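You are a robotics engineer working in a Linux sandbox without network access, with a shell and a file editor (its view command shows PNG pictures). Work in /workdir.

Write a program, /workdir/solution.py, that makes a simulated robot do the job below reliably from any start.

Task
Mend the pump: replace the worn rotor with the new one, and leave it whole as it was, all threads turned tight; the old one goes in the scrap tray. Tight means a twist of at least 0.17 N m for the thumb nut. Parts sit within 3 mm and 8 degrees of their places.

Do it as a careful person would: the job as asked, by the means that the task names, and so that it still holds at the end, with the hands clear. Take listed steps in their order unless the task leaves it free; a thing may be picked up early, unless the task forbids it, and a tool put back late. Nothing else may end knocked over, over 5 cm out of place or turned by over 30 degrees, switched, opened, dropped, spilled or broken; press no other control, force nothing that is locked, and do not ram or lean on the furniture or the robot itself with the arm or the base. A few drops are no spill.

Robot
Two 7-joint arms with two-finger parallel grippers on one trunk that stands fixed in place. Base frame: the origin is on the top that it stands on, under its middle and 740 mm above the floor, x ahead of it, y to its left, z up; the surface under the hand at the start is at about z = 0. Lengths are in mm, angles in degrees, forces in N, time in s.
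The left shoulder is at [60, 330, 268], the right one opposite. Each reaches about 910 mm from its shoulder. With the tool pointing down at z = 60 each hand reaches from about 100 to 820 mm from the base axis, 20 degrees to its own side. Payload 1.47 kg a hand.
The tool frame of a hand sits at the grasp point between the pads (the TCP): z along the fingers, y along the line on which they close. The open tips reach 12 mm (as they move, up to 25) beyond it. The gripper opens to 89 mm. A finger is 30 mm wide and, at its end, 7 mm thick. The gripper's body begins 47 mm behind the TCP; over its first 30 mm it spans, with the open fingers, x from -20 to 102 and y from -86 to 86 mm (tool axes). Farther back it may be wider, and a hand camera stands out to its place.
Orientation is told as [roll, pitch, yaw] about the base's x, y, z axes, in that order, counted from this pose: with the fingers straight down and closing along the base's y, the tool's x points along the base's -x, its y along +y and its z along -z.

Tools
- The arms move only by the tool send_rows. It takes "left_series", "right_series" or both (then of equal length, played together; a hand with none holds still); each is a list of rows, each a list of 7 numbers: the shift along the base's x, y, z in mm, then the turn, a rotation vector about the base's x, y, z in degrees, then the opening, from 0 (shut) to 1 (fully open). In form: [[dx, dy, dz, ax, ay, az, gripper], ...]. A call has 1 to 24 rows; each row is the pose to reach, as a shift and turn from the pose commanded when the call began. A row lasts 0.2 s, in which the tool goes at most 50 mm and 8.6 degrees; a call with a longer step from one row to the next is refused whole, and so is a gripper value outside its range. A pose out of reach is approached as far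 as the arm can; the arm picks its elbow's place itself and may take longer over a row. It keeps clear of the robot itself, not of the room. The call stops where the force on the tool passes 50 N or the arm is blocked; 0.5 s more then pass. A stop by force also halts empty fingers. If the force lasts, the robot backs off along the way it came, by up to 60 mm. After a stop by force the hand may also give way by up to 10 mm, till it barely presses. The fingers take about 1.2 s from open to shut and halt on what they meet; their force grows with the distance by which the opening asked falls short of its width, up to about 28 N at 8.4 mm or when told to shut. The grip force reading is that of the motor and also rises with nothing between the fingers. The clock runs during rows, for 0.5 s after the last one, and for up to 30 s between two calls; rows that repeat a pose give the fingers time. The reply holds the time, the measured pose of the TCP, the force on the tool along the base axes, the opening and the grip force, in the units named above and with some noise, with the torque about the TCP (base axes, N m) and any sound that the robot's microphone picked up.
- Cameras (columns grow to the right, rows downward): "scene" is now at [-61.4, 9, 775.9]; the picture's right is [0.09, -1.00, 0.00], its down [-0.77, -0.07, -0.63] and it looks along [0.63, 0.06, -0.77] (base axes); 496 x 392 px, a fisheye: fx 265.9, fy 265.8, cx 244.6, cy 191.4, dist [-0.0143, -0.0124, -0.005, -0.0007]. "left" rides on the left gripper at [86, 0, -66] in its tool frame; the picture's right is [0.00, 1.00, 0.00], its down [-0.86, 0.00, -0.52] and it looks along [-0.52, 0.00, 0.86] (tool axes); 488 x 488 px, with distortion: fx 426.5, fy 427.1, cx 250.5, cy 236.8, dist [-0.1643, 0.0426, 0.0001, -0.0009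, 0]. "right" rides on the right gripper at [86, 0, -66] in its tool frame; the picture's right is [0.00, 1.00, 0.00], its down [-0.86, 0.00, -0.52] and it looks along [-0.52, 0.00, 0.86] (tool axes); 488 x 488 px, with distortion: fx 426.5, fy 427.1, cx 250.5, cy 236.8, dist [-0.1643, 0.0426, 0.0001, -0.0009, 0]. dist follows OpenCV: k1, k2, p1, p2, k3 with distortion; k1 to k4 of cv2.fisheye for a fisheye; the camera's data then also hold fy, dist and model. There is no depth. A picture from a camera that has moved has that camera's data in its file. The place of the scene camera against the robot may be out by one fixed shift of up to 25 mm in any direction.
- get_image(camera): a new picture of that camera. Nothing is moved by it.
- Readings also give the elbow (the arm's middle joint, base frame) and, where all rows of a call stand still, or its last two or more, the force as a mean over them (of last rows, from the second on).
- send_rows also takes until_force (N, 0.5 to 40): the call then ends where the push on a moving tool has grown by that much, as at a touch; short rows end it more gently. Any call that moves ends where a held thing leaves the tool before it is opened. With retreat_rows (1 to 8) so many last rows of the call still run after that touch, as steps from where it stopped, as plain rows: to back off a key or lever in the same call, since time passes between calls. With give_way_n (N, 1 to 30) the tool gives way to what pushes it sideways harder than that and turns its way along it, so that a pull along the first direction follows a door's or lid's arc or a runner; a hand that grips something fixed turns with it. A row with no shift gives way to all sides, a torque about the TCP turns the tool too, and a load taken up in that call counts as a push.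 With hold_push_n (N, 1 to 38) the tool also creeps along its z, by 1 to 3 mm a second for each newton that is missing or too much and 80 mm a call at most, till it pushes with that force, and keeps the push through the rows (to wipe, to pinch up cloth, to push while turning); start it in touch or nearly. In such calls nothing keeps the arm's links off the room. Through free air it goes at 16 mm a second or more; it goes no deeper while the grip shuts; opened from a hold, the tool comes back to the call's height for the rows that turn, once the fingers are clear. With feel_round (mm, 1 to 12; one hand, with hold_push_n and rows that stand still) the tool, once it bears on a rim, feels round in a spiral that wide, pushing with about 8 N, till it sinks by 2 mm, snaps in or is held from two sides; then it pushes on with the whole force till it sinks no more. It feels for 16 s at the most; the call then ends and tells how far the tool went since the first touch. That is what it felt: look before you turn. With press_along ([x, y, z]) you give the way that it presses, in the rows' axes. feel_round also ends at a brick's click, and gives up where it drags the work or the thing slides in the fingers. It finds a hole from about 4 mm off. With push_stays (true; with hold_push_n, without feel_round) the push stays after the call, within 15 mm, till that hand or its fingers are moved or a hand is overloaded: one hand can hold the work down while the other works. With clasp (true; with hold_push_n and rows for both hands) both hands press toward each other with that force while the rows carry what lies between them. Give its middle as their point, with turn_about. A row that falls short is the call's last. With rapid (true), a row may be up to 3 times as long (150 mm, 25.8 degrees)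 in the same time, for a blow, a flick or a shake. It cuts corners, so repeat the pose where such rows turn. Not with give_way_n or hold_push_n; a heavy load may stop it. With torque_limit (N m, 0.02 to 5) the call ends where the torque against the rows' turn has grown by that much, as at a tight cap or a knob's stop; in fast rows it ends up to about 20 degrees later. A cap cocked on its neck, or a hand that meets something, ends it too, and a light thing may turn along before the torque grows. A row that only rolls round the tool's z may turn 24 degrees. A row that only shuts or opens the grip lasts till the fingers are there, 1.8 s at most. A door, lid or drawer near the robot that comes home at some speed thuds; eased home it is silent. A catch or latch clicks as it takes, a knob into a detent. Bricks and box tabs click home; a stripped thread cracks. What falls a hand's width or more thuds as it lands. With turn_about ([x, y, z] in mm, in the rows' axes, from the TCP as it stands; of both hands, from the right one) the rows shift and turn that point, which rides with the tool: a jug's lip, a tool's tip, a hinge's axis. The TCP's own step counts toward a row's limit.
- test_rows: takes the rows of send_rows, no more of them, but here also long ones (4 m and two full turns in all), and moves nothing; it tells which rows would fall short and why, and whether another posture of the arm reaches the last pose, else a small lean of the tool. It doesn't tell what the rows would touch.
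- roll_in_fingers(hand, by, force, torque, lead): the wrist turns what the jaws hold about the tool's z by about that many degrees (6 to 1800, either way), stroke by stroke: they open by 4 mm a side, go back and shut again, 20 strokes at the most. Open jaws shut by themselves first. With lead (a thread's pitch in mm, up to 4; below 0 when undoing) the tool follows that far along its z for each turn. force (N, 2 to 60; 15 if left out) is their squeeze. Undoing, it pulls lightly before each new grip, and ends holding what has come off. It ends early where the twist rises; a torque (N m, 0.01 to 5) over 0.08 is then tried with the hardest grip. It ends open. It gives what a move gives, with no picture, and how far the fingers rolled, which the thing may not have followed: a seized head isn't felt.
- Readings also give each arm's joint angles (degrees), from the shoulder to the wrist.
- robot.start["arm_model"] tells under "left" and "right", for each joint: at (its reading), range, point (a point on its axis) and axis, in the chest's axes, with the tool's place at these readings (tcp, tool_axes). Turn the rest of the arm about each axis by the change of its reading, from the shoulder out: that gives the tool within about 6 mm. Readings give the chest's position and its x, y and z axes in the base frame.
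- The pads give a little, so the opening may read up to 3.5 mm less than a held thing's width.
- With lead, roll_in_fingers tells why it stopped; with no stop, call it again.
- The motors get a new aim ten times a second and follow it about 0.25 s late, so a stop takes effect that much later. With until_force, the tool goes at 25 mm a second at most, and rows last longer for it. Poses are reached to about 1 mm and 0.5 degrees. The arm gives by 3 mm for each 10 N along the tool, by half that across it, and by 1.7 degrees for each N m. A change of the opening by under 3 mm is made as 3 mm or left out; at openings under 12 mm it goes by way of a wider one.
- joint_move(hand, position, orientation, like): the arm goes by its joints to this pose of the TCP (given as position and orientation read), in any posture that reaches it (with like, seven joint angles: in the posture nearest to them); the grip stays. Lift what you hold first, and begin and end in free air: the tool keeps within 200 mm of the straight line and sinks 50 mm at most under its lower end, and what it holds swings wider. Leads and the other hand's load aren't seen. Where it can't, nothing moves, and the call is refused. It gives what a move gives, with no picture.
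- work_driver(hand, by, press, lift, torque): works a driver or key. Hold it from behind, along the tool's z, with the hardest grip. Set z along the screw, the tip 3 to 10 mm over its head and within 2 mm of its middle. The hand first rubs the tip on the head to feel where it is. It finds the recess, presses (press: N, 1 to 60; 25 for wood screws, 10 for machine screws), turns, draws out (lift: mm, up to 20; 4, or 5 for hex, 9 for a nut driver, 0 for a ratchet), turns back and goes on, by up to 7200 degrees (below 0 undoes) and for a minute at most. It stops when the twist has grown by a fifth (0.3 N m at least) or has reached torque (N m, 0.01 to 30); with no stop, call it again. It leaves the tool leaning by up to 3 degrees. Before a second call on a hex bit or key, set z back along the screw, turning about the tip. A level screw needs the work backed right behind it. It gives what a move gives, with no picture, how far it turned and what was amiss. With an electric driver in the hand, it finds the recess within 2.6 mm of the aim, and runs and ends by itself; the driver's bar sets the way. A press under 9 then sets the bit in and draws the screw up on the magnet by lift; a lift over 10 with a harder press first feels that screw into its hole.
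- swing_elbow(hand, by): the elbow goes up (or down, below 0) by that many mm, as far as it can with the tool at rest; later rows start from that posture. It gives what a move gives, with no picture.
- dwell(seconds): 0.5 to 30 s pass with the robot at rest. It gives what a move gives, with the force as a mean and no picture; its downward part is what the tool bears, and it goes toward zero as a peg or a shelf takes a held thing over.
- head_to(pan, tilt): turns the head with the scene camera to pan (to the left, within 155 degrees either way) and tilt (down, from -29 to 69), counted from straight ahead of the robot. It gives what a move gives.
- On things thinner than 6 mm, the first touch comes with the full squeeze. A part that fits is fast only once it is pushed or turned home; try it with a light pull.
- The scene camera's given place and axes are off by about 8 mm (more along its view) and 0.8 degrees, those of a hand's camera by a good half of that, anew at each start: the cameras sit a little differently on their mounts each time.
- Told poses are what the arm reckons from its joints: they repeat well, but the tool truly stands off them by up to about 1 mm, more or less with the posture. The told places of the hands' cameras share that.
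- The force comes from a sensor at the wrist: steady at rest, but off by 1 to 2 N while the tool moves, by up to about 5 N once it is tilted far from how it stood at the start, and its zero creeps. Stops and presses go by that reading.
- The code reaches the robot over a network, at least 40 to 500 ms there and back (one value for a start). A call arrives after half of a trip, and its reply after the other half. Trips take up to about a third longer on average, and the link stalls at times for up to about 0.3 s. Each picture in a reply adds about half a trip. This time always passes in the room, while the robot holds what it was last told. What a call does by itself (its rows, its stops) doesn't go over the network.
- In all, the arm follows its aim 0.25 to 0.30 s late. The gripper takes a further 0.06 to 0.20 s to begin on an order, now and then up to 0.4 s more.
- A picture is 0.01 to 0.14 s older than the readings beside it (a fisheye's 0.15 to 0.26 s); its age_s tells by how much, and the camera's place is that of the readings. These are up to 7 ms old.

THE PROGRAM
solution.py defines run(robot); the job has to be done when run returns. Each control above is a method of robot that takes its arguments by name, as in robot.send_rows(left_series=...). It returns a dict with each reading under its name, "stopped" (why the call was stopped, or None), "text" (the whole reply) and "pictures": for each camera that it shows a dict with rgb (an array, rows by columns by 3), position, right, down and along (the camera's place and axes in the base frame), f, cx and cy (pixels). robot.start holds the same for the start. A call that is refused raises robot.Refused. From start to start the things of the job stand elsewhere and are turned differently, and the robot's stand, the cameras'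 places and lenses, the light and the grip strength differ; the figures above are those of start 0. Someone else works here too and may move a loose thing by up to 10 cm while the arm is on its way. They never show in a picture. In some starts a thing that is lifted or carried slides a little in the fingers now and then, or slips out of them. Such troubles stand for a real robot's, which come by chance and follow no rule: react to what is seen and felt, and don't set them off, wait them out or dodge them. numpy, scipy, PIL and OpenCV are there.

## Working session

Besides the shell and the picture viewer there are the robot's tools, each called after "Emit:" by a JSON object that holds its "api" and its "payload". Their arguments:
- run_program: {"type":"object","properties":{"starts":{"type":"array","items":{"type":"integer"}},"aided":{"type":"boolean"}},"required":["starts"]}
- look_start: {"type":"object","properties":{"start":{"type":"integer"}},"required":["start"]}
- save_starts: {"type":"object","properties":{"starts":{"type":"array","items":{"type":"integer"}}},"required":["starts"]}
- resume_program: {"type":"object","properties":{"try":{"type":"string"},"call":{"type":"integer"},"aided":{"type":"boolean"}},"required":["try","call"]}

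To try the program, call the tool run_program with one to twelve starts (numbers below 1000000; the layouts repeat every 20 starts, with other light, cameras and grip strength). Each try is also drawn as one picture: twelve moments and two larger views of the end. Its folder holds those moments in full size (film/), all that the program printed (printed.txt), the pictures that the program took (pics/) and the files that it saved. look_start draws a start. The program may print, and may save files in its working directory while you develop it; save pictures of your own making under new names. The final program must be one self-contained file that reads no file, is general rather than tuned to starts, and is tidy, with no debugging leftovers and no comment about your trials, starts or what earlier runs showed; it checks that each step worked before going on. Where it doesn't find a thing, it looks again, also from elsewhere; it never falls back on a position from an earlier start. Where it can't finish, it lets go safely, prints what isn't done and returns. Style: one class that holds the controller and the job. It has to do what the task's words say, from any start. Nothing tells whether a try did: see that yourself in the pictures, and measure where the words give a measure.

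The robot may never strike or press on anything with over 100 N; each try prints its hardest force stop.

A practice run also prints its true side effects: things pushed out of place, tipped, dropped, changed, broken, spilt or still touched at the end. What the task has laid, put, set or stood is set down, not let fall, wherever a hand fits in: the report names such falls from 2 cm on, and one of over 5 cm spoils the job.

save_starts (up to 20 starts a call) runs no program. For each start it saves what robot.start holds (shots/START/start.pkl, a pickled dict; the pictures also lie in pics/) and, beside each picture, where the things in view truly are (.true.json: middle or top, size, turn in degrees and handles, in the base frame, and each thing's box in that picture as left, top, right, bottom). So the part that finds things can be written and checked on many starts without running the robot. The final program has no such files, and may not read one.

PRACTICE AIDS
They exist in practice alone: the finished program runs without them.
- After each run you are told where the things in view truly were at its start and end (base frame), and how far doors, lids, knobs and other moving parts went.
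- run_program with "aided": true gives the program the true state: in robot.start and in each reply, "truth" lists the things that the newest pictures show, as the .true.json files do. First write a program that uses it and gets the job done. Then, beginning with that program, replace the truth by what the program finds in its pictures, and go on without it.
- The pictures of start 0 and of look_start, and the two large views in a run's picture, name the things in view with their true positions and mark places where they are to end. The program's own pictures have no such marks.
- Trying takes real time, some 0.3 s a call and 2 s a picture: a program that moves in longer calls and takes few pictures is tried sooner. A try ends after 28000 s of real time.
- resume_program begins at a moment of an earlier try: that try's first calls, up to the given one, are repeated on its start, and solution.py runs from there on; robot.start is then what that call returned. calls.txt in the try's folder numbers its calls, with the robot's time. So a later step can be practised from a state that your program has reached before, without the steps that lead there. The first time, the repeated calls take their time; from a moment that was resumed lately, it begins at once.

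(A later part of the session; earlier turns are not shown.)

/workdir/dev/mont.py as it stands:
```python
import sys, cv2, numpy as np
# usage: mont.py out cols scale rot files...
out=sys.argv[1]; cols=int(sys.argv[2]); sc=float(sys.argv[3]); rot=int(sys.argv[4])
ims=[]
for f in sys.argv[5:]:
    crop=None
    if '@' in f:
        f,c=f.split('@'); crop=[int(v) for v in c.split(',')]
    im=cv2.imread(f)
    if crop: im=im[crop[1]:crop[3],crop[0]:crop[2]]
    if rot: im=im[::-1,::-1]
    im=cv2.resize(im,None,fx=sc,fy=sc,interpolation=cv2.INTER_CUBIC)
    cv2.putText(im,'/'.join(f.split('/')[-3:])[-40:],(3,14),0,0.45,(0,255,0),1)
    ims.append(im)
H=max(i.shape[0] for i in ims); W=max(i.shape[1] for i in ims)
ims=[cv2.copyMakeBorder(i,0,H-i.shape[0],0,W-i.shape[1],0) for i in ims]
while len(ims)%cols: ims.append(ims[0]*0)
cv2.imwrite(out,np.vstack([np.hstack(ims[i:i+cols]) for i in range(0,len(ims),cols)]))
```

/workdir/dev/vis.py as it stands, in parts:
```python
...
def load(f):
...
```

```bash
cd /workdir; python3 dev/mont.py dev/a.png 2 1.6 0 runs/006_start5/scene.png runs/006_start11/scene.png runs/006_start15/scene.png runs/006_start18/scene.png; python3 - <<'E'
import pickle
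for s in range(20):
    st=pickle.load(open(f'shots/{s}/start.pkl','rb'))
    import json,glob
    t=json.load(open(glob.glob(f'shots/{s}/pics/*scene*.true.json')[0]))
    if s==0: print(t); print(st.keys())
    T={x['name']:x for x in (t if isinstance(t,list) else t.get('things',t)) if 'centre' in x}
    print(s,{k:(v['centre'][:2],v['yaw']) for k,v in T.items() if k in('new rotor','pump cover','scrap tray','leaflet')}, st['left_position'],st['right_position'],st['left_joint angles'][6],st['right_joint angles'][6])
E
```

```text
{'time_s': 0.0, 'things': [{'name': 'new rotor', 'centre': [305.0, -200.0, 18.0], 'size': [46.0, 46.0, 36.0], 'yaw': 78.0, 'tilt': 0, 'foot_top_z': [0.0, 36.0], 'box': [317, 249, 333, 263]}, {'name': 'pump cover', 'centre': [310.0, 0.0, 87.0], 'size': [132.0, 78.0, 25.0], 'yaw': -90.0, 'tilt': 0, 'foot_top_z': [74.0, 99.0], 'box': [241, 229, 287, 255]}, {'name': 'thumb nut', 'centre': [310.0, 52.0, 89.0], 'size': [25.0, 25.0, 19.0], 'yaw': -90.0, 'tilt': 0, 'foot_top_z': [79.0, 98.0], 'box': [242, 234, 251, 244]}, {'name': 'thumb nut', 'centre': [310.0, -52.0, 89.0], 'size': [25.0, 25.0, 19.0], 'yaw': -90.0, 'tilt': 0, 'foot_top_z': [79.0, 98.0], 'box': [277, 236, 286, 246]}, {'name': 'worn rotor', 'centre': [310.0, 0.0, 74.0], 'size': [46.0, 46.0, 36.0], 'yaw': -90.0, 'tilt': 0, 'foot_top_z': [56.0, 92.0], 'box': [256, 236, 272, 252]}, {'name': 'scrap tray', 'top': [290.0, 250.0, 4.0], 'size': [116.0, 86.0], 'yaw': -90.0}, {'name': 'leaflet', 'centre': [530.0, 28.0, 133.0], 'size': [420.0, 193.0, 265.0], 'yaw': -95.0, 'tilt': 0, 'foot_top_z': [0.0, 265.0], 'box': [195, 128, 328, 228]}, {'name': 'scrap tray', 'centre': [290.0, 250.0, 14.0], 'size': [130.0, 100.0, 28.0], 'yaw': -90.0, 'tilt': 0, 'foot_top_z': [0.0, 28.0], 'box': [161, 233, 206,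 268]}]}
dict_keys(['stopped', 'text', 'time_s', 'left_position', 'left_orientation', 'left_contact_force', 'left_moment', 'left_width', 'left_gripper_force', 'left_joint angles', 'left_elbow', 'right_position', 'right_orientation', 'right_contact_force', 'right_moment', 'right_width', 'right_gripper_force', 'right_joint angles', 'right_elbow', 'chest position', 'chest axes', 'head pan, tilt', 'pictures', 'arm_model'])
0 {'new rotor': ([305.0, -200.0], 78.0), 'pump cover': ([310.0, 0.0], -90.0), 'leaflet': ([530.0, 28.0], -95.0), 'scrap tray': ([290.0, 250.0], -90.0)} [426.0, 181.3, 280.9] [367.6, -135.3, 347.4] -154.0 -139.1
1 {'new rotor': ([252.0, -247.0], -48.0), 'pump cover': ([310.0, -50.0], -90.0), 'leaflet': ([552.0, -81.0], -86.0), 'scrap tray': ([290.0, 200.0], -90.0)} [316.5, 52.1, 380.9] [350.0, -175.0, 351.3] -134.4 -138.0
2 {'new rotor': ([251.0, -218.0], -53.0), 'pump cover': ([310.0, -50.0], -90.0), 'leaflet': ([571.0, 6.0], -94.0), 'scrap tray': ([290.0, 200.0], -90.0)} [382.6, 85.3, 368.9] [396.9, -237.3, 283.5] -141.8 -137.7
3 {'new rotor': ([431.0, -259.0], -118.0), 'pump cover': ([360.0, 0.0], -90.0), 'scrap tray': ([340.0, 250.0], -90.0), 'leaflet': ([635.0, 112.0], -95.0)} [367.1, 136.4, 369.8] [432.0, -164.8, 301.8] -138.3 -139.5
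4 {'new rotor': ([250.0, -258.0], 114.0), 'pump cover': ([360.0, -50.0], -90.0), 'scrap tray': ([340.0, 200.0], -90.0), 'leaflet': ([689.0, -138.0], -100.0)} [373.3, 117.1, 340.9] [351.0, -174.8, 354.2] -141.1 -138.0
5 {'new rotor': ([136.0, -43.0], 12.0), 'pump cover': ([310.0, -50.0], -90.0), 'leaflet': ([531.0, 35.0], -85.0), 'scrap tray': ([290.0, 200.0], -90.0)} [366.3, 136.2, 328.0] [408.4, -217.7, 308.9] -138.4 -138.4
6 {'new rotor': ([450.0, -273.0], 152.0), 'pump cover': ([310.0, -50.0], -90.0), 'leaflet': ([605.0, 77.0], -78.0), 'scrap tray': ([290.0, 200.0], -90.0)} [384.1, 78.7, 357.7] [328.8, -212.4, 382.3] -141.8 -137.7
7 {'new rotor': ([279.0, -41.0], -51.0), 'pump cover': ([360.0, 100.0], -90.0), 'scrap tray': ([340.0, 350.0], -90.0), 'leaflet': ([658.0, 210.0], -99.0)} [351.0, 301.9, 368.3] [389.5, -37.2, 296.2] -149.0 -138.8
8 {'new rotor': ([371.0, -171.0], 62.0), 'pump cover': ([310.0, 0.0], -90.0), 'leaflet': ([575.0, -89.0], -102.0), 'scrap tray': ([290.0, 250.0], -90.0)} [356.4, 162.7, 340.1] [377.5, -101.7, 293.3] -137.9 -141.5
9 {'new rotor': ([202.0, -65.0], -114.0), 'pump cover': ([310.0, -50.0], -90.0), 'scrap tray': ([290.0, 200.0], -90.0), 'leaflet': ([657.0, -104.0], -90.0)} [372.3, 121.5, 369.8] [352.0, -171.8, 345.6] -139.0 -138.0
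10 {'new rotor': ([234.0, -233.0], -89.0), 'pump cover': ([360.0, 0.0], -90.0), 'scrap tray': ([340.0, 250.0], -90.0), 'leaflet': ([696.0, -125.0], -90.0)} [469.4, 242.4, 293.4] [425.5, -181.8, 288.5] -152.9 -139.3
11 {'new rotor': ([233.0, -246.0], 113.0), 'pump cover': ([310.0, 0.0], -90.0), 'leaflet': ([554.0, -85.0], -74.0), 'scrap tray': ([290.0, 250.0], -90.0)} [351.8, 172.4, 361.9] [418.5, -197.8, 303.6] -138.8 -138.3
12 {'new rotor': ([177.0, -46.0], -106.0), 'pump cover': ([310.0, 0.0], -90.0), 'scrap tray': ([290.0, 250.0], -90.0), 'leaflet': ([650.0, 92.0], -91.0)} [380.3, 264.1, 304.9] [378.5, -101.5, 356.5] -142.9 -140.3
13 {'new rotor': ([459.0, -266.0], -167.0), 'pump cover': ([360.0, -100.0], -90.0), 'scrap tray': ([340.0, 150.0], -90.0), 'leaflet': ([683.0, -213.0], -102.0)} [380.7, 91.4, 341.5] [377.0, -269.0, 345.1] -140.9 -139.0
14 {'new rotor': ([271.0, -200.0], -99.0), 'pump cover': ([360.0, 0.0], -90.0), 'scrap tray': ([340.0, 250.0], -90.0), 'leaflet': ([603.0, -15.0], -82.0)} [436.5, 154.1, 282.0] [350.1, -177.1, 371.6] -152.4 -137.9
15 {'new rotor': ([147.0, 82.0], -38.0), 'pump cover': ([310.0, 100.0], -90.0), 'leaflet': ([598.0, -7.0], -75.0), 'scrap tray': ([290.0, 350.0], -90.0)} [337.1, 432.5, 351.8] [390.1, 33.7, 329.9] 150.7 -132.2
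16 {'new rotor': ([295.0, -218.0], -52.0), 'pump cover': ([360.0, 0.0], -90.0), 'scrap tray': ([340.0, 250.0], -90.0), 'leaflet': ([661.0, 13.0], -99.0)} [369.3, 130.5, 319.8] [371.2, -124.0, 358.2] -139.7 -139.2
17 {'new rotor': ([242.0, -210.0], 110.0), 'pump cover': ([310.0, -50.0], -90.0), 'leaflet': ([580.0, -174.0], -100.0), 'scrap tray': ([290.0, 200.0], -90.0)} [382.8, 84.7, 340.5] [392.3, -246.1, 305.1] -140.6 -138.5
18 {'new rotor': ([356.0, -121.0], -148.0), 'pump cover': ([310.0, 100.0], -90.0), 'leaflet': ([541.0, 53.0], -86.0), 'scrap tray': ([290.0, 350.0], -90.0)} [418.0, 332.9, 296.9] [462.6, -17.0, 320.3] 155.9 -141.1
19 {'new rotor': ([422.0, 83.0], -145.0), 'pump cover': ([360.0, -50.0], -90.0), 'scrap tray': ([340.0, 200.0], -90.0), 'leaflet': ([624.0, 25.0], -95.0)} [417.4, 199.8, 298.3] [368.8, -132.1, 339.8] -155.0 -138.6
```

View /workdir/dev/a.png

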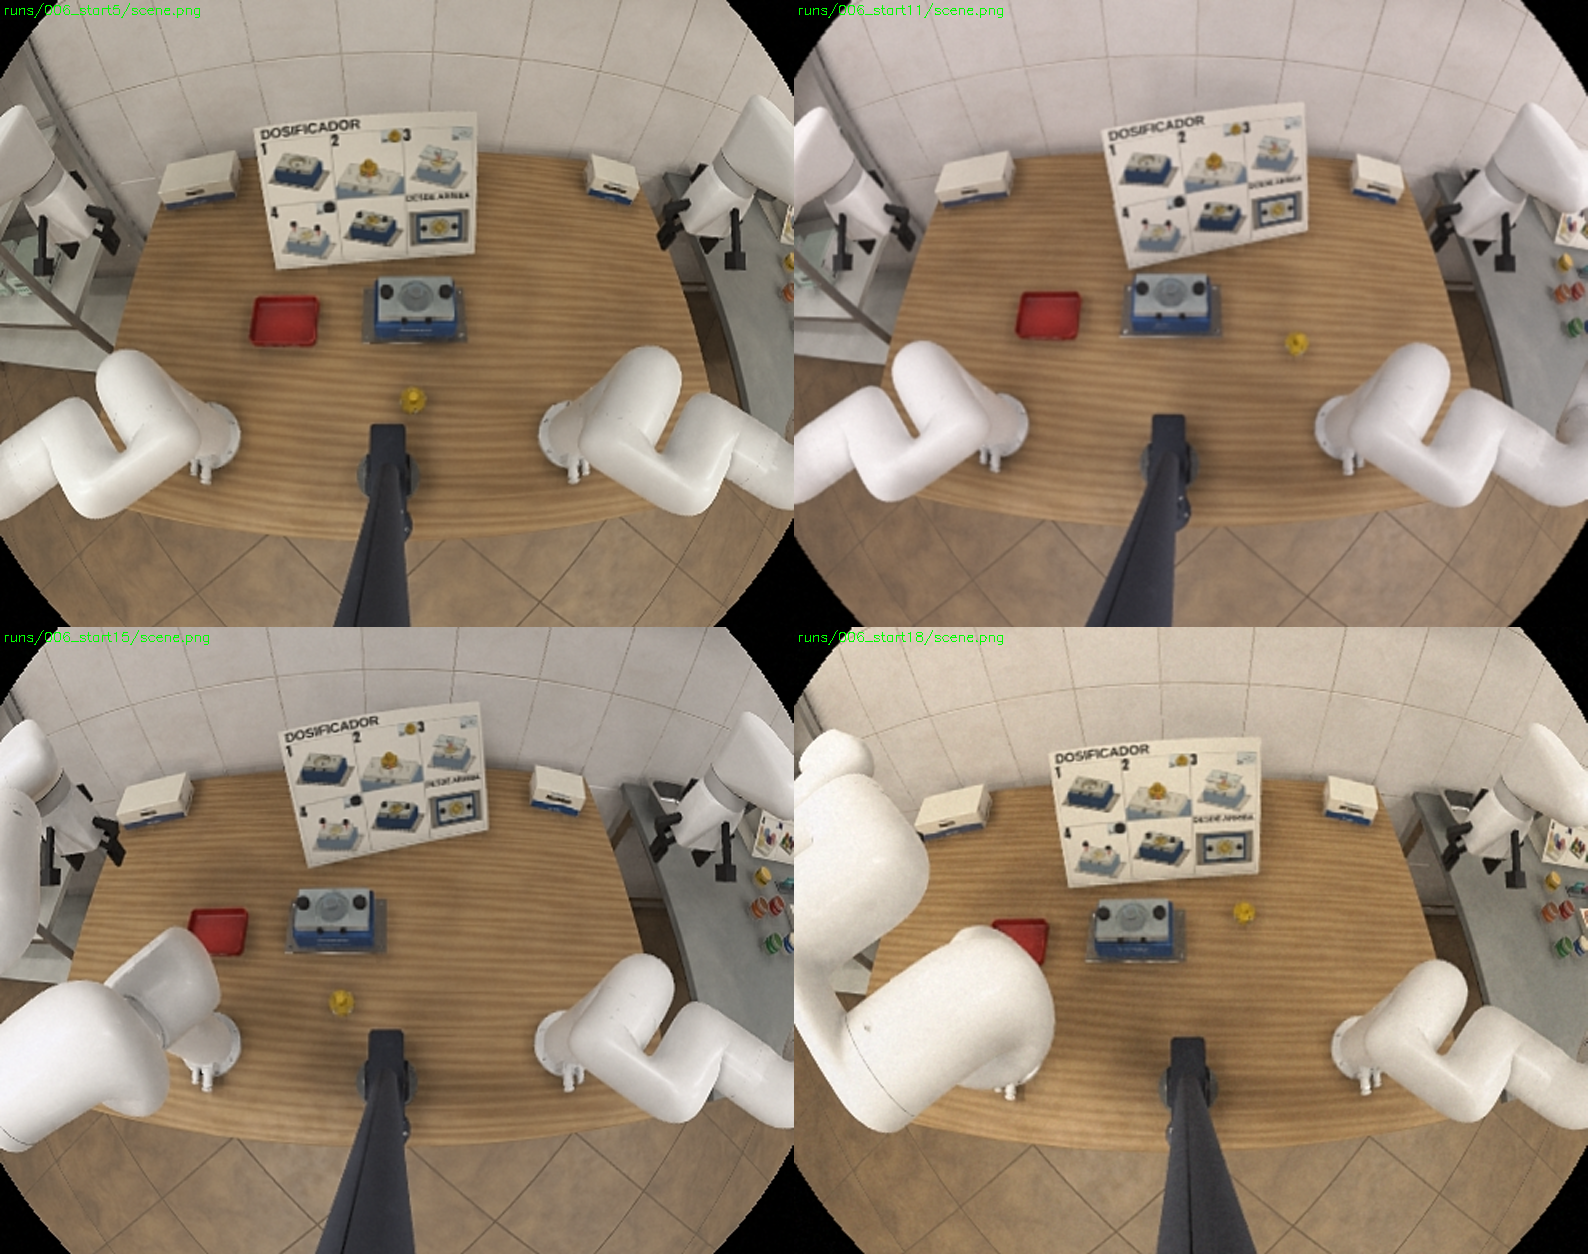

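```bash
cd /workdir; ls runs/007_start3 runs/007_start0 runs/007_start8 | head -150 | tr '\n' ' '; python3 dev/mont.py dev/a.png 4 0.85 0 runs/006_start5/r_hi.png runs/006_start5/r_0.png runs/006_start5/r_90.png runs/006_start5/r_new.png runs/007_start3/{nuts_table,nonuts,c1,c2,c4,w1,w4,r0}.png;  python3 dev/mont.py dev/b.png 4 0.85 0 runs/007_start3/{r1,r2,r4,r6}.png runs/007_start0/{nut_held,nut_hover,nut_t1,nut_t2,nut_g,nut_hover2,nut_on}.png runs/007_start8/c2b.png
```

```text
runs/007_start0: calls.txt film film.png nut_g.pkl nut_g.png nut_held.pkl nut_held.png nut_hover.pkl nut_hover.png nut_hover2.pkl nut_hover2.png nut_hover3.pkl nut_hover3.png nut_on.pkl nut_on.png nut_t1.pkl nut_t1.png nut_t2.pkl nut_t2.png pics printed.txt solution.py  runs/007_start3: c1.pkl c1.png c2.pkl c2.png c3.pkl c3.png c4.pkl c4.png c5.pkl c5.png calls.txt film film.png nocover.pkl nocover.png nonuts.pkl nonuts.png nuts_table.pkl nuts_table.png pics printed.txt r0.pkl r0.png r1.pkl r1.png r2.pkl r2.png r3.pkl r3.png r4.pkl r4.png r5.pkl r5.png r6.pkl r6.png s1.pkl s1.png solution.py w1.pkl w1.png w2.pkl w2.png w4.pkl w4.png  runs/007_start8: c1.pkl c1.png c2.pkl c2.png c2b.pkl c2b.png c3.pkl c3.png c4.pkl c4.png c5.pkl c5.png calls.txt film film.png nocover.pkl nocover.png nonuts.pkl nonuts.png nuts_table.pkl nuts_table.png pics printed.txt s1.pkl s1.png s2.pkl s2.png solution.py w1.pkl w1.png w2.pkl w2.png w3.pkl w3.png w4.pkl w4.png 
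```

View /workdir/dev/a.png

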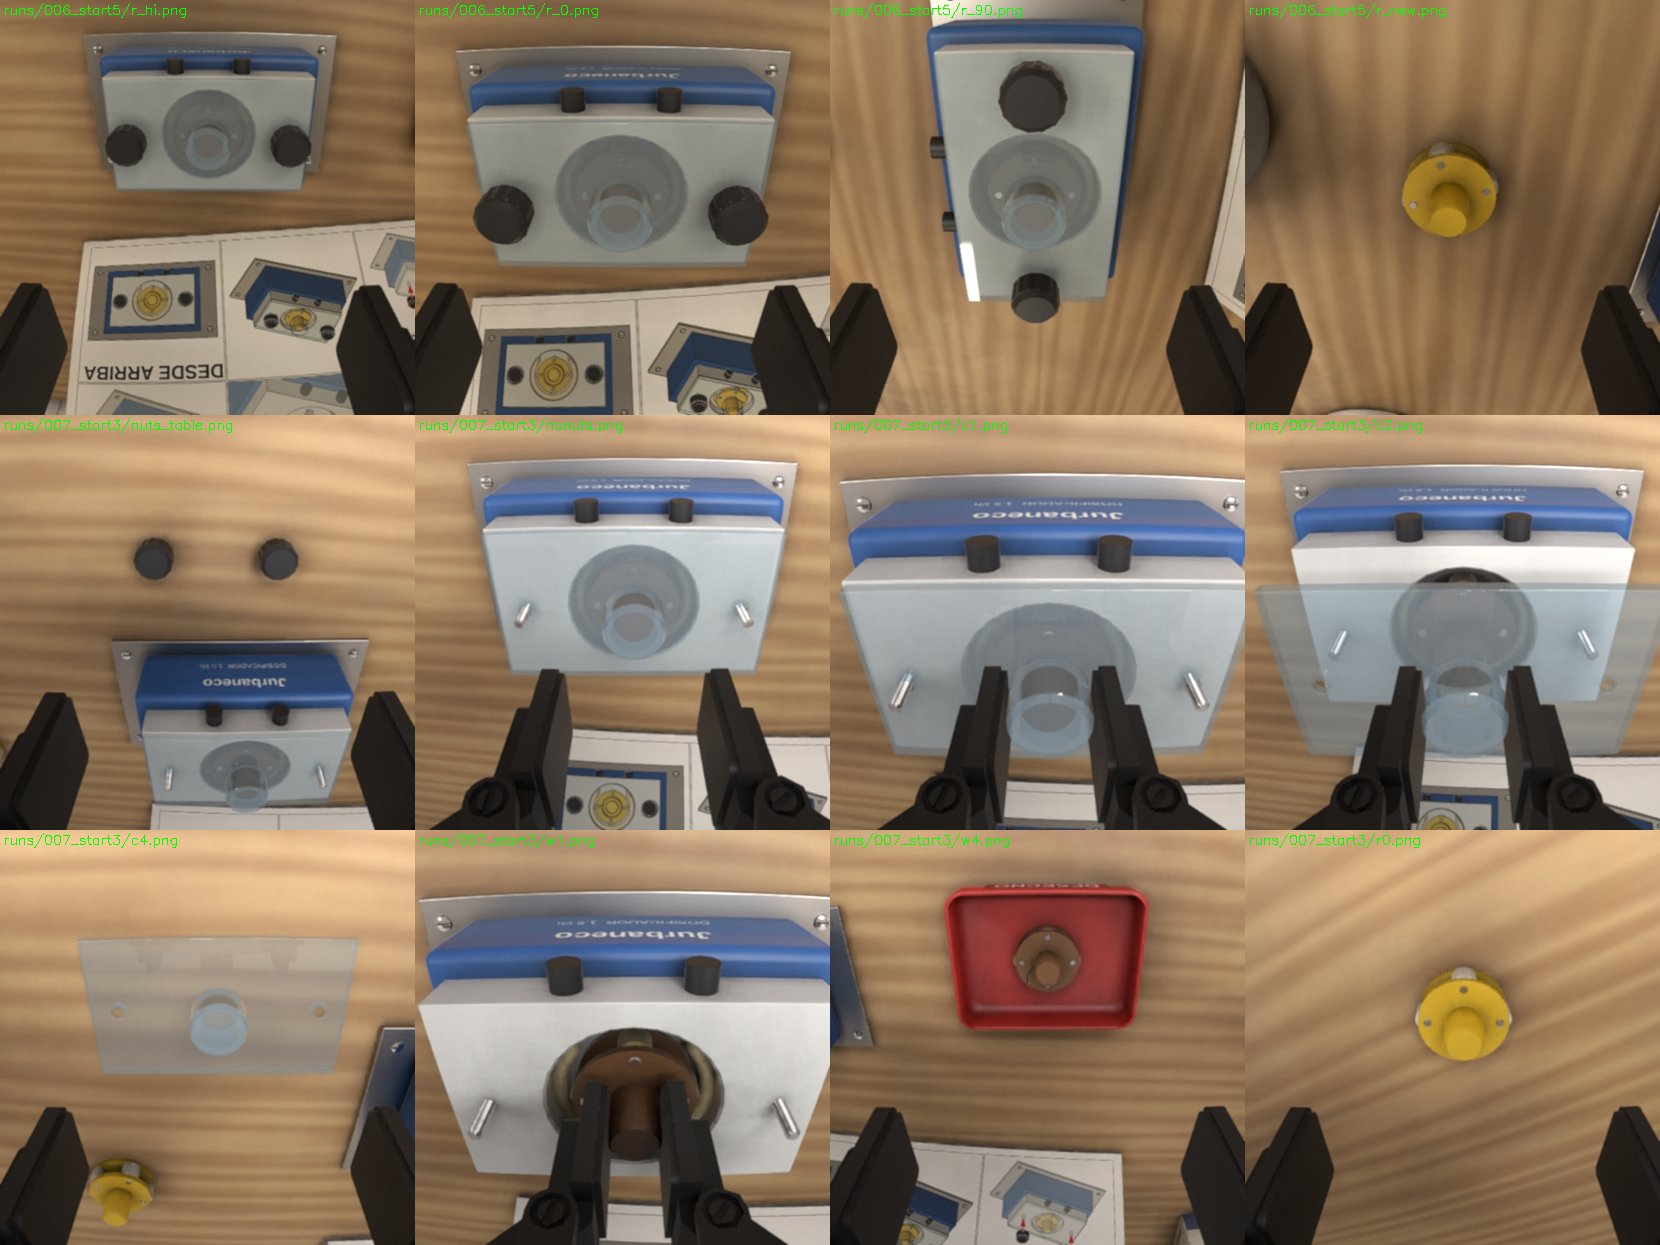

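View /workdir/dev/b.png

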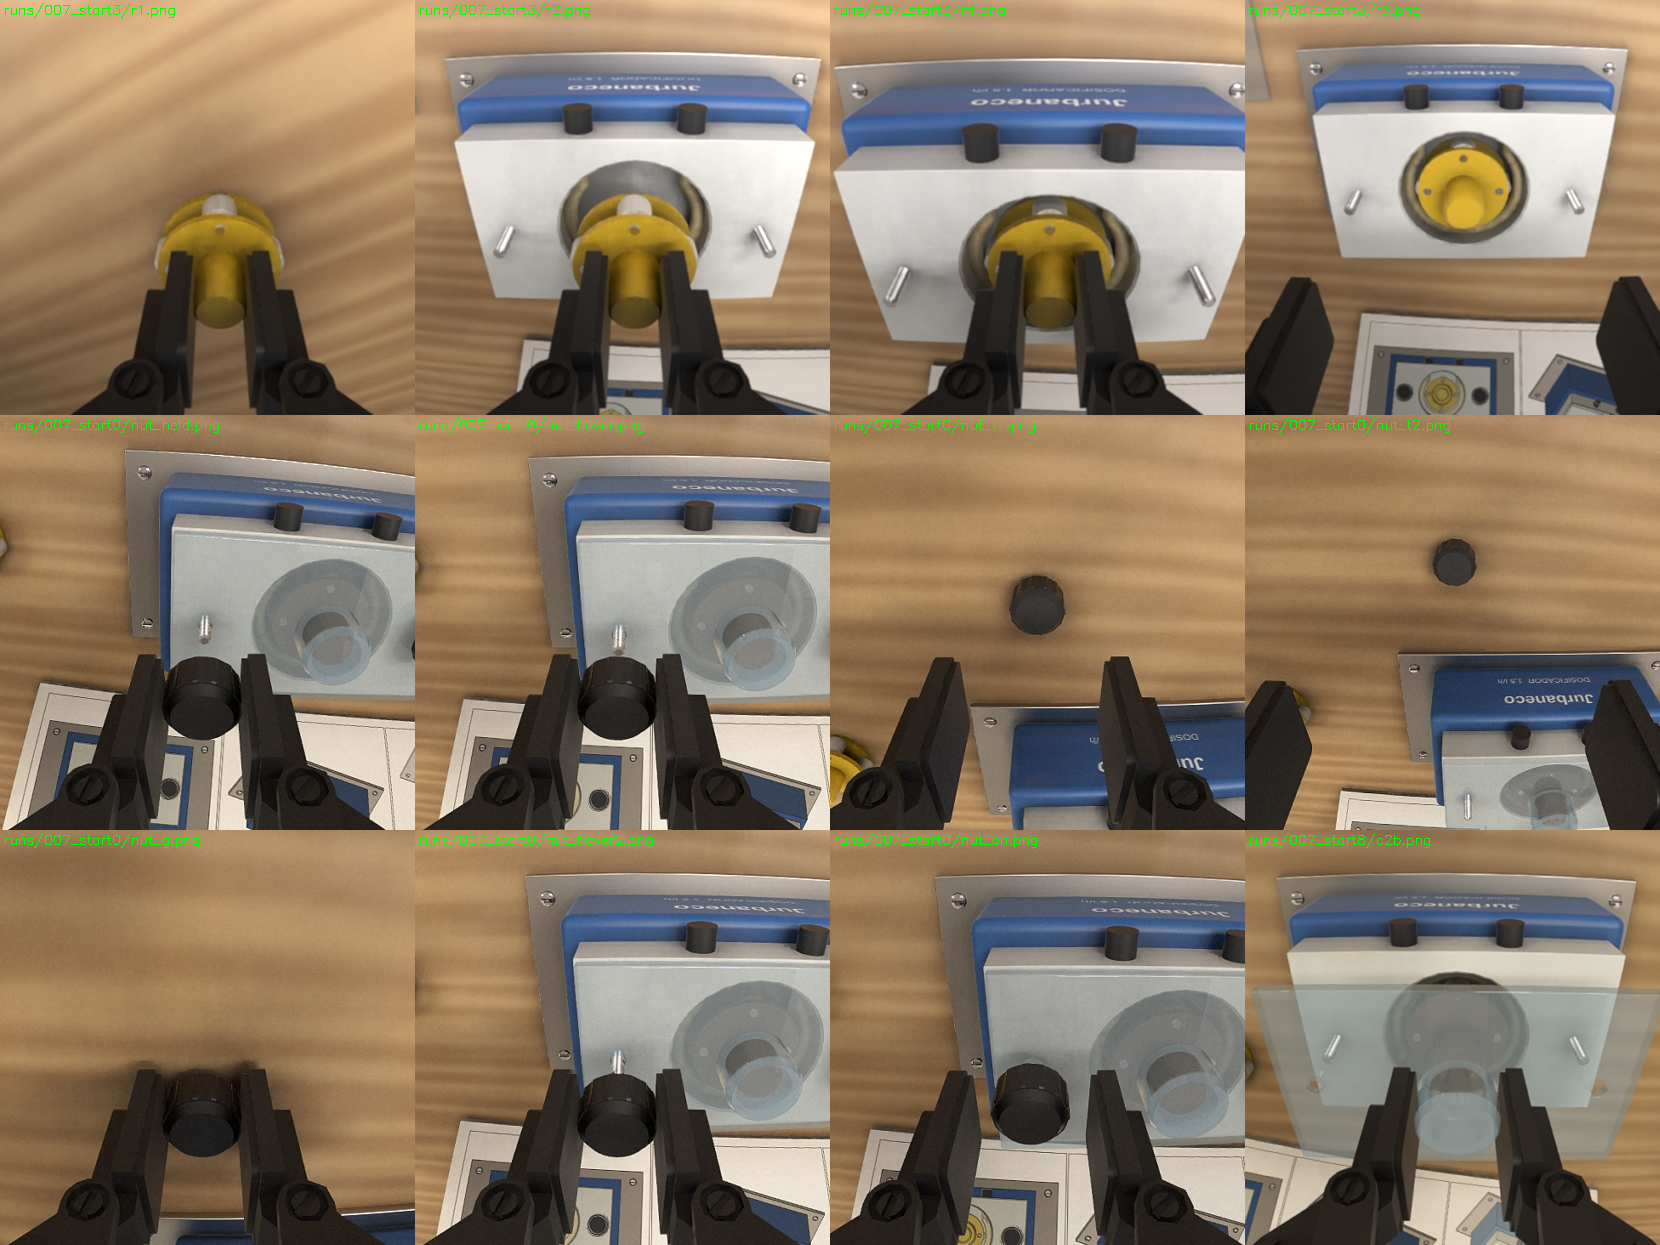

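```bash
cd /workdir; cut -c1-260 runs/007_start0/printed.txt | head -120
```

```text
nut
 t 2.0 p [279.3, 470.5, 299.8] e [0. 0. 0.] o [0.1, -0.3, 0.0] F [-0.2, 0.2, 0.0] M [-0.03, -0.03, 0.0] w 88.9 g 0.2 j1,7 45.1 -161.9 stop None
   >> []
undo 0 t 13.8 p [309.7, -52.0, 109.4] e [-0.3  0.  -0.2] o [0.0, -0.2, 4.0] F [1.2, 2.2, 0.2] M [-0.1, -0.02, 0.02] w 24.6 g 28.3 j1,7 54.2 -134.8 stop None
back 0 t 17.5 p [310.0, -51.9, 109.3] e [ 0.   0.1 -0.3] o [0.1, 0.0, 100.0] F [0.1, 0.1, -0.1] M [-0.01, 0.0, 0.0] w 35.5 g 0.0 j1,7 31.8 125.6 stop None
undo 1 t 21.2 p [310.1, -52.0, 110.5] e [0.1 0.  0.3] o [0.1, 0.0, 4.1] F [-0.4, -1.5, 1.6] M [0.0, -0.06, -0.02] w 24.6 g 27.8 j1,7 54.3 -135.2 stop None
back 1 t 25.1 p [310.3, -52.1, 109.8] e [ 0.3 -0.1 -0.4] o [-0.1, -0.1, 99.9] F [-0.2, 0.2, 0.5] M [-0.01, -0.03, 0.0] w 35.5 g 0.1 j1,7 31.5 125.5 stop None
undo 2 t 28.7 p [310.6, -52.1, 110.3] e [ 0.6 -0.1 -0.5] o [-0.1, -0.3, 4.1] F [2.3, -0.2, -0.1] M [-0.09, -0.02, -0.01] w 25.0 g 28.2 j1,7 53.3 -134.9 stop None
 pull t 30.0 p [310.5, -52.0, 110.3] e [0.5 0.  0. ] o [-0.3, -0.4, 4.1] F [-0.2, -0.1, 0.1] M [-0.05, -0.05, 0.02] w 25.0 g 28.0 j1,7 53.2 -134.5 stop stopped in row 2 (right hand): the force on the tool changed by as much as 
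undo 3 t 38.5 p [310.2, -52.2, 111.4] e [ 0.2 -0.2  0. ] o [0.1, -0.1, 4.1] F [-0.1, 0.0, 0.3] M [0.0, -0.1, -0.02] w 25.0 g 27.9 j1,7 53.9 -135.1 stop None
undo 4 t 46.0 p [309.9, -51.9, 112.0] e [-0.1  0.1  0. ] o [-0.1, -0.2, 4.2] F [0.1, 0.0, 0.3] M [-0.05, -0.03, -0.01] w 25.0 g 27.9 j1,7 54.1 -134.9 stop None
undo 5 t 53.5 p [310.4, -52.0, 112.4] e [ 0.4  0.  -0.1] o [0.0, 0.0, 4.1] F [0.4, 0.9, 0.3] M [-0.07, 0.05, 0.01] w 24.6 g 28.1 j1,7 47.8 -136.2 stop None
undo 6 t 60.9 p [310.1, -52.0, 112.9] e [ 0.1  0.  -0.2] o [0.0, -0.2, 4.2] F [-0.3, 0.7, 0.0] M [-0.06, -0.06, -0.02] w 24.6 g 28.6 j1,7 48.0 -136.0 stop None
undo 7 t 68.2 p [310.1, -52.0, 113.9] e [0.1 0.  0.2] o [-0.1, -0.2, 3.9] F [0.0, 0.3, -0.1] M [-0.01, 0.01, 0.0] w 25.0 g 28.1 j1,7 53.1 -134.7 stop None
 pull t 69.5 p [310.1, -52.0, 113.9] e [0.1 0.  0. ] o [-0.2, -0.2, 3.8] F [0.0, 0.1, -0.2] M [-0.04, 0.0, 0.02] w 25.0 g 28.2 j1,7 53.0 -134.6 stop stopped in row 2 (right hand): the force on the tool changed by as much as 
undo 8 t 78.0 p [310.1, -52.0, 113.9] e [ 0.1  0.  -0.4] o [0.0, 0.1, 4.4] F [-0.1, 0.3, -0.1] M [-0.04, -0.03, 0.01] w 25.0 g 27.8 j1,7 53.2 -135.7 stop None
 pull t 79.2 p [310.2, -52.0, 117.4] e [0.2 0.  0.1] o [0.1, 0.0, 4.2] F [-0.1, 0.4, -0.6] M [-0.07, -0.02, 0.0] w 25.0 g 27.5 j1,7 53.1 -135.5 stop None
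off after 9 t 80.8 p [309.8, -51.9, 142.8] e [-0.2  0.1  0.5] o [0.0, 0.0, 4.2] F [0.0, 0.5, -0.1] M [-0.08, 0.0, -0.01] w 25.0 g 27.3 j1,7 52.9 -135.2 stop None
   T thumb nut [310.0, 52.0, 89.0] yaw -90.0 tilt 0 [79.0, 98.0]
   T thumb nut [309.0, -52.0, 122.0] yaw 125.0 tilt 0 [113.0, 132.0]
put t 87.9 p [179.7, -59.7, 30.2] e [-0.3  0.3  0. ] o [0.1, 0.0, -0.1] F [-0.1, 0.2, 0.0] M [-0.05, -0.03, 0.0] w 25.0 g 27.8 j1,7 59.2 -115.5 stop stopped in row 6 (right hand): the force on the tool changed by as much as 
   T thumb nut [310.0, 52.0, 89.0] yaw -90.0 tilt 0 [79.0, 98.0]
   T thumb nut [179.0, -59.0, 10.0] yaw 121.0 tilt 0 [0.0, 19.0]
regrip t 98.0 p [179.3, -59.8, 29.9] e [-0.7  0.2 -0.1] o [-0.1, 0.1, 0.0] F [0.1, 0.4, 0.2] M [-0.07, 0.0, 0.01] w 25.0 g 28.3 j1,7 59.1 -115.6 stop None
   T thumb nut [310.0, 52.0, 89.0] yaw -90.0 tilt 0 [79.0, 98.0]
   T thumb nut [310.0, -51.0, 108.0] yaw 121.0 tilt 0 [98.0, 117.0]
probe (0, 0, 0) t 106.2 p [309.9, -51.7, 113.7] e [-0.1  0.3  0. ] o [-0.1, 0.1, -0.1] F [0.3, 0.1, 0.7] M [-0.05, 0.01, -0.02] w 25.0 g 28.1 j1,7 51.6 -131.3 stop stopped in row 8 (right hand): the force on the tool changed by as much as 
probe (0, 1, 0) t 111.2 p [310.4, -50.6, 118.6] e [0.4 0.4 0. ] o [-0.2, 0.1, 0.0] F [-0.2, -0.1, 1.4] M [-0.08, 0.03, 0.0] w 25.0 g 27.6 j1,7 51.5 -131.3 stop stopped in row 6 (right hand): the force on the tool changed by as much as 
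probe (0, 2, 0) t 115.2 p [310.6, -49.7, 119.6] e [0.6 0.3 0. ] o [-0.2, 0.1, 0.0] F [-0.1, 0.2, 0.8] M [-0.1, 0.02, 0.0] w 25.0 g 28.3 j1,7 51.5 -131.2 stop stopped in row 6 (right hand): the force on the tool changed by as much as 
probe (0, 3, 0) t 119.1 p [310.8, -48.2, 120.0] e [0.8 0.8 0. ] o [-0.1, 0.1, 0.0] F [-0.2, 0.1, 0.5] M [-0.04, 0.0, 0.0] w 25.0 g 28.2 j1,7 51.4 -131.2 stop stopped in row 6 (right hand): the force on the tool changed by as much as 
probe (0, -2, 0) t 123.3 p [310.4, -52.3, 118.1] e [0.4 1.7 0. ] o [-0.1, 0.2, 0.0] F [-1.3, 0.6, -0.6] M [0.01, -0.03, 0.0] w 25.0 g 27.4 j1,7 51.1 -131.6 stop stopped in row 6 (right hand): the force on the tool changed by as much as 
probe (1, 0, 0) t 127.2 p [311.6, -51.4, 118.9] e [0.6 0.6 0. ] o [-0.1, 0.1, 0.0] F [-0.3, 0.0, 0.7] M [-0.04, 0.04, 0.0] w 25.0 g 27.8 j1,7 51.0 -131.6 stop stopped in row 6 (right hand): the force on the tool changed by as much as 
probe (2, 0, 0) t 131.1 p [312.7, -51.1, 119.8] e [0.7 0.9 0. ] o [-0.1, 0.1, 0.0] F [-0.3, -0.2, 0.6] M [-0.01, -0.02, 0.0] w 25.0 g 27.4 j1,7 50.8 -131.7 stop stopped in row 5 (right hand): the force on the tool changed by as much as 
probe (-2, 0, 0) t 135.3 p [309.0, -51.2, 118.5] e [1.  0.8 0. ] o [-0.2, 0.0, 0.0] F [1.2, 0.0, 0.9] M [-0.06, -0.03, 0.01] w 25.0 g 27.6 j1,7 50.9 -131.2 stop stopped in row 7 (right hand): the force on the tool changed by as much as 
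probe (3, 0, 0) t 139.3 p [313.3, -51.5, 119.9] e [0.3 0.5 0. ] o [-0.1, 0.1, 0.0] F [-0.2, 0.4, 0.7] M [-0.04, -0.04, 0.0] w 25.0 g 28.2 j1,7 50.5 -131.8 stop stopped in row 5 (right hand): the force on the tool changed by as much as 
probe (0, 5, 0) t 143.2 p [310.5, -45.8, 119.8] e [0.5 1.2 0. ] o [-0.1, 0.1, 0.0] F [-0.3, 0.2, 1.0] M [-0.03, -0.05, 0.0] w 25.0 g 28.0 j1,7 50.8 -131.1 stop stopped in row 5 (right hand): the force on the tool changed by as much as 
   T thumb nut [310.0, 52.0, 89.0] yaw -90.0 tilt 0 [79.0, 98.0]
   T thumb nut [310.0, -47.0, 106.0] yaw 121.0 tilt 0 [97.0, 116.0]
on t 147.8 p [310.4, -51.5, 118.2] e [0.4 0.5 0. ] o [-0.2, 0.1, 0.0] F [0.0, -0.9, 0.4] M [-0.02, 0.03, 0.01] w 25.0 g 28.5 j1,7 50.5 -131.5 stop stopped in row 6 (right hand): the force on the tool changed by as much as 
   T thumb nut [310.0, 52.0, 89.0] yaw -90.0 tilt 0 [79.0, 98.0]
   T thumb nut [310.0, -52.0, 93.0] yaw 121.0 tilt 0 [84.0, 103.0]
in 0 t 156.5 p [310.0, -51.7, 117.4] e [0.  0.3 0.8] o [-0.1, -0.2, 99.9] F [0.0, -1.4, 3.5] M [-0.03, 0.04, 0.02] w 25.0 g 27.8 j1,7 27.0 124.5 stop None
   T thumb nut [310.0, 52.0, 89.0] yaw -90.0 tilt 0 [79.0, 98.0]
   T thumb nut [310.0, -52.0, 93.0] yaw -143.0 tilt 0 [83.0, 102.0]
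in 1 t 164.2 p [310.0, -51.7, 116.2] e [0.  0.3 0.2] o [0.1, -0.2, 99.9] F [0.2, 0.1, 0.4] M [0.01, 0.01, 0.01] w 25.0 g 27.9 j1,7 27.8 124.4 stop None
   T thumb nut [310.0, 52.0, 89.0] yaw -90.0 tilt 0 [79.0, 98.0]
   T thumb nut [310.0, -52.0, 92.0] yaw -47.0 tilt 0 [83.0, 102.0]
in 2 t 172.1 p [309.8, -51.7, 115.2] e [-0.2  0.3 -0.2] o [-0.2, -0.1, 99.9] F [-1.0, -0.2, 0.1] M [0.01, -0.09, 0.01] w 25.0 g 27.6 j1,7 28.4 125.0 stop None
in 3 t 179.5 p [309.8, -51.8, 114.5] e [-0.2  0.2 -0.3] o [0.0, -0.2, 99.9] F [0.2, 0.4, 0.2] M [-0.08, 0.0, 0.02] w 24.2 g 28.1 j1,7 29.2 124.8 stop None
   T thumb nut [310.0, 52.0, 89.0] yaw -90.0 tilt 0 [79.0, 98.0]
   T thumb nut [310.0, -52.0, 91.0] yaw 145.0 tilt 0 [81.0, 100.0]
in 4 t 187.4 p [309.8, -51.7, 114.1] e [-0.2  0.3 -0.1] o [0.2, 0.1, 99.9] F [0.6, 0.3, 0.1] M [-0.09, 0.19, 0.01] w 24.6 g 28.1 j1,7 30.3 125.3 stop None
in 5 t 194.7 p [310.0, -51.9, 113.5] e [ 0.   0.1 -0.2] o [-0.1, -0.1, 99.9] F [-0.3, 0.6, 0.1] M [-0.06, -0.01, -0.02] w 25.0 g 27.9 j1,7 30.2 125.2 stop None
in 6 t 202.2 p [310.0, -51.6, 113.1] e [0.  0.4 0. ] o [0.0, 0.1, 100.2] F [0.2, 0.7, 0.6] M [-0.1, 0.03, -0.02] w 25.0 g 27.9 j1,7 30.2 125.2 stop None
   T thumb nut [310.0, 52.0, 89.0] yaw -90.0 tilt 0 [79.0, 98.0]
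   T thumb nut [310.0, -52.0, 89.0] yaw 72.0 tilt 0 [80.0, 99.0]
slow 0 t 212.3 p [309.7, -52.2, 112.8] e [-0.3 -0.2  0. ] o [0.2, -0.3, -128.0] F [1.0, -2.7, 1.0] M [-0.09, 0.04, 0.0] w 25.0 g 28.6 j1,7 36.4 -5.3 stop None
   >> []
slow 1 t 220.9 p [310.0, -52.2, 112.4] e [ 0.  -0.2 -0.1] o [-0.1, 0.1, -128.1] F [0.0, 0.1, 0.3] M [-0.02, -0.01, 0.0] w 25.0 g 27.6 j1,7 39.9 -5.3 stop None
   >> []
slow 2 t 226.7 p [310.4, -52.3, 111.9] e [ 0.4 -0.3 -0.5] o [0.1, 0.1, -40.8] F [-0.2, -0.7, 0.1] M [-0.01, -0.02, -0.05] w 24.2 g 27.8 j1,7 44.2 -92.0 stop stopped in row 10 (right hand): the torque grew by the amount asked; the co
   >> ['stopped in row 10 (right hand): the torque grew by the amount asked; the commanded pose is now the measured one']
tight 0 t 228.2 p [310.3, -52.3, 111.9] e [ 0.3 -0.3 -0.5] o [0.1, 0.1, -44.4] F [-0.1, -0.2, 0.1] M [-0.03, -0.01, 0.07] w 24.2 g 27.8 j1,7 43.9 -88.5 stop None
   T thumb nut [310.0, 52.0, 89.0] yaw -90.0 tilt 0 [79.0, 98.0]
   T thumb nut [310.0, -52.0, 89.0] yaw 120.0 tilt 0 [79.0, 98.0]
   >> []
tight 1 t 230.0 p [310.3, -52.4, 111.9] e [ 0.3 -0.4 -0.5] o [0.1, 0.1, -48.2] F [0.2, -0.1, 0.2] M [-0.04, 0.03, 0.07] w 24.2 g 28.2 j1,7 43.6 -84.7 stop None
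tight 2 t 231.4 p [310.3, -52.4, 111.9] e [ 0.3 -0.4 -0.5] o [0.2, 0.1, -52.2] F [0.1, -0.1, 0.4] M [-0.07, 0.0, 0.07] w 24.2 g 28.4 j1,7 43.3 -80.6 stop None
tight 3 t 232.9 p [310.2, -52.4, 111.9] e [ 0.2 -0.4 -0.5] o [0.1, 0.1, -56.3] F [-0.1, -0.1, 0.6] M [-0.05, 0.01, 0.09] w 24.2 g 28.0 j1,7 42.9 -76.6 stop None
tight 4 t 234.3 p [310.2, -52.4, 111.8] e [ 0.2 -0.4 -0.6] o [0.1, 0.1, -60.2] F [-0.2, 0.0, 0.2] M [-0.02, 0.02, 0.09] w 24.2 g 28.7 j1,7 42.6 -72.7 stop None
tight 5 t 235.7 p [310.2, -52.4, 111.8] e [ 0.2 -0.4 -0.6] o [0.1, 0.1, -64.4] F [0.7, 1.2, 0.0] M [-0.03, -0.03, 0.14] w 24.2 g 27.4 j1,7 42.3 -68.6 stop None
   T thumb nut [310.0, 52.0, 88.0] yaw -90.0 tilt 0 [79.0, 98.0]
   T thumb nut [310.0, -52.0, 88.0] yaw 100.0 tilt 0 [79.0, 98.0]
   >> []
tight 6 t 237.6 p [310.2, -52.4, 111.8] e [ 0.2 -0.4 -0.6] o [0.1, 0.1, -68.3] F [-0.3, 0.0, -0.4] M [0.03, -0.16, 0.22] w 24.2 g 28.0 j1,7 41.9 -64.8 stop None
tight 7 t 239.0 p [310.1, -52.3, 111.8] e [ 0.1 -0.3 -0.6] o [0.0, 0.1, -72.3] F [1.4, 1.6, 0.1] M [-0.12, 0.07, 0.14] w 24.2 g 28.6 j1,7 41.6 -60.8 stop None
tight 8 t 240.4 p [310.1, -52.2, 111.8] e [ 0.1 -0.2 -0.6] o [0.0, 0.1, -76.0] F [0.2, 0.7, 0.1] M [0.01, 0.08, 0.13] w 24.6 g 28.3 j1,7 41.3 -57.2 stop None
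tight 9 t 241.8 p [310.1, -52.2, 111.8] e [ 0.1 -0.2 -0.6] o [-0.1, 0.1, -79.9] F [0.3, 1.0, 0.2] M [-0.18, 0.13, 0.14] w 24.6 g 28.4 j1,7 41.0 -53.4 stop None
tight 10 t 243.3 p [310.1, -52.1, 111.8] e [ 0.1 -0.1 -0.6] o [-0.1, 0.2, -83.9] F [0.7, 0.4, 0.0] M [-0.03, 0.04, 0.11] w 24.6 g 27.7 j1,7 40.6 -49.5 stop None
   T thumb nut [310.0, 52.0, 88.0] yaw -90.0 tilt 0 [79.0, 98.0]
   T thumb nut [310.0, -52.0, 88.0] yaw 84.0 tilt 0 [79.0, 98.0]
   >> []
tight 11 t 245.1 p [310.0, -52.0, 111.8] e [ 0.   0.  -0.6] o [0.0, 0.2, -87.8] F [0.1, 0.0, 0.5] M [-0.02, 0.01, 0.25] w 24.6 g 27.5 j1,7 40.3 -45.6 stop None
tight 12 t 246.6 p [310.0, -51.8, 111.8] e [ 0.   0.2 -0.6] o [0.0, 0.3, -92.1] F [-0.1, 3.0, 0.2] M [0.11, 0.01, 0.36] w 25.0 g 27.6 j1,7 40.0 -41.5 stop None
tight 13 t 248.0 p [310.0, -52.4, 111.8] e [ 0.  -0.4 -0.6] o [0.0, -0.1, -96.0] F [0.3, 1.0, 0.0] M [-0.13, -0.1, 0.19] w 25.0 g 27.7 j1,7 39.6 -37.2 stop None
tight 14 t 249.4 p [310.0, -52.4, 111.7] e [ 0.  -0.4 -0.7] o [0.0, -0.1, -100.0] F [0.4, 0.2, 0.1] M [0.03, 0.19, 0.09] w 25.0 g 28.2 j1,7 39.3 -33.3 stop None
tight 15 t 250.8 p [309.9, -52.4, 111.7] e [-0.1 -0.4 -0.7] o [0.0, -0.1, -104.0] F [0.3, 0.4, 0.1] M [-0.13, 0.0, 0.08] w 25.0 g 27.7 j1,7 38.9 -29.3 stop None
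   T thumb nut [310.0, 52.0, 88.0] yaw -90.0 tilt 0 [79.0, 98.0]
   T thumb nut [310.0, -52.0, 88.0] yaw 78.0 tilt 0 [79.0, 98.0]
   >> []
tight 16 t 252.7 p [310.0, -52.3, 111.7] e [ 0.  -0.3 -0.7] o [-0.1, -0.1, -108.2] F [-0.1, 0.5, 0.5] M [-0.02, 0.0, 0.21] w 25.0 g 27.6 j1,7 38.6 -25.4 stop None
tight 17 t 254.1 p [309.9, -52.3, 111.6] e [-0.1 -0.3 -0.8] o [0.0, 0.0, -112.4] F [0.2, 0.0, 0.6] M [-0.09, -0.02, -0.09] w 24.6 g 28.3 j1,7 38.2 -21.0 stop None
tight 18 t 255.6 p [310.0, -52.1, 111.6] e [ 0.  -0.1 -0.8] o [0.0, 0.0, -116.0] F [0.3, 0.0, 0.3] M [-0.05, 0.0, 0.25] w 24.2 g 27.7 j1,7 37.9 -17.4 stop None
tight 19 t 257.0 p [310.0, -52.0, 111.6] e [ 0.   0.  -0.8] o [0.0, 0.0, -120.0] F [-0.3, 0.9, 0.8] M [-0.05, 0.03, 0.38] w 24.6 g 28.0 j1,7 37.6 -13.5 stop None
tight 20 t 258.4 p [310.1, -52.0, 111.5] e [ 0.1  0.  -0.9] o [0.0, 0.0, -124.2] F [0.8, -0.4, 0.3] M [0.0, -0.01, 0.14] w 25.0 g 27.8 j1,7 37.3 -9.5 stop None
   T thumb nut [310.0, 52.0, 88.0] yaw -90.0 tilt 0 [79.0, 98.0]
   T thumb nut [310.0, -52.0, 88.0] yaw 78.0 tilt 0 [79.0, 98.0]
   >> []
tight 21 t 260.2 p [310.1, -51.9, 111.5] e [ 0.1  0.1 -0.9] o [0.0, 0.1, -128.1] F [0.6, 0.0, -0.1] M [-0.01, -0.06, 0.09] w 25.0 g 27.8 j1,7 36.9 -5.6 stop None
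```

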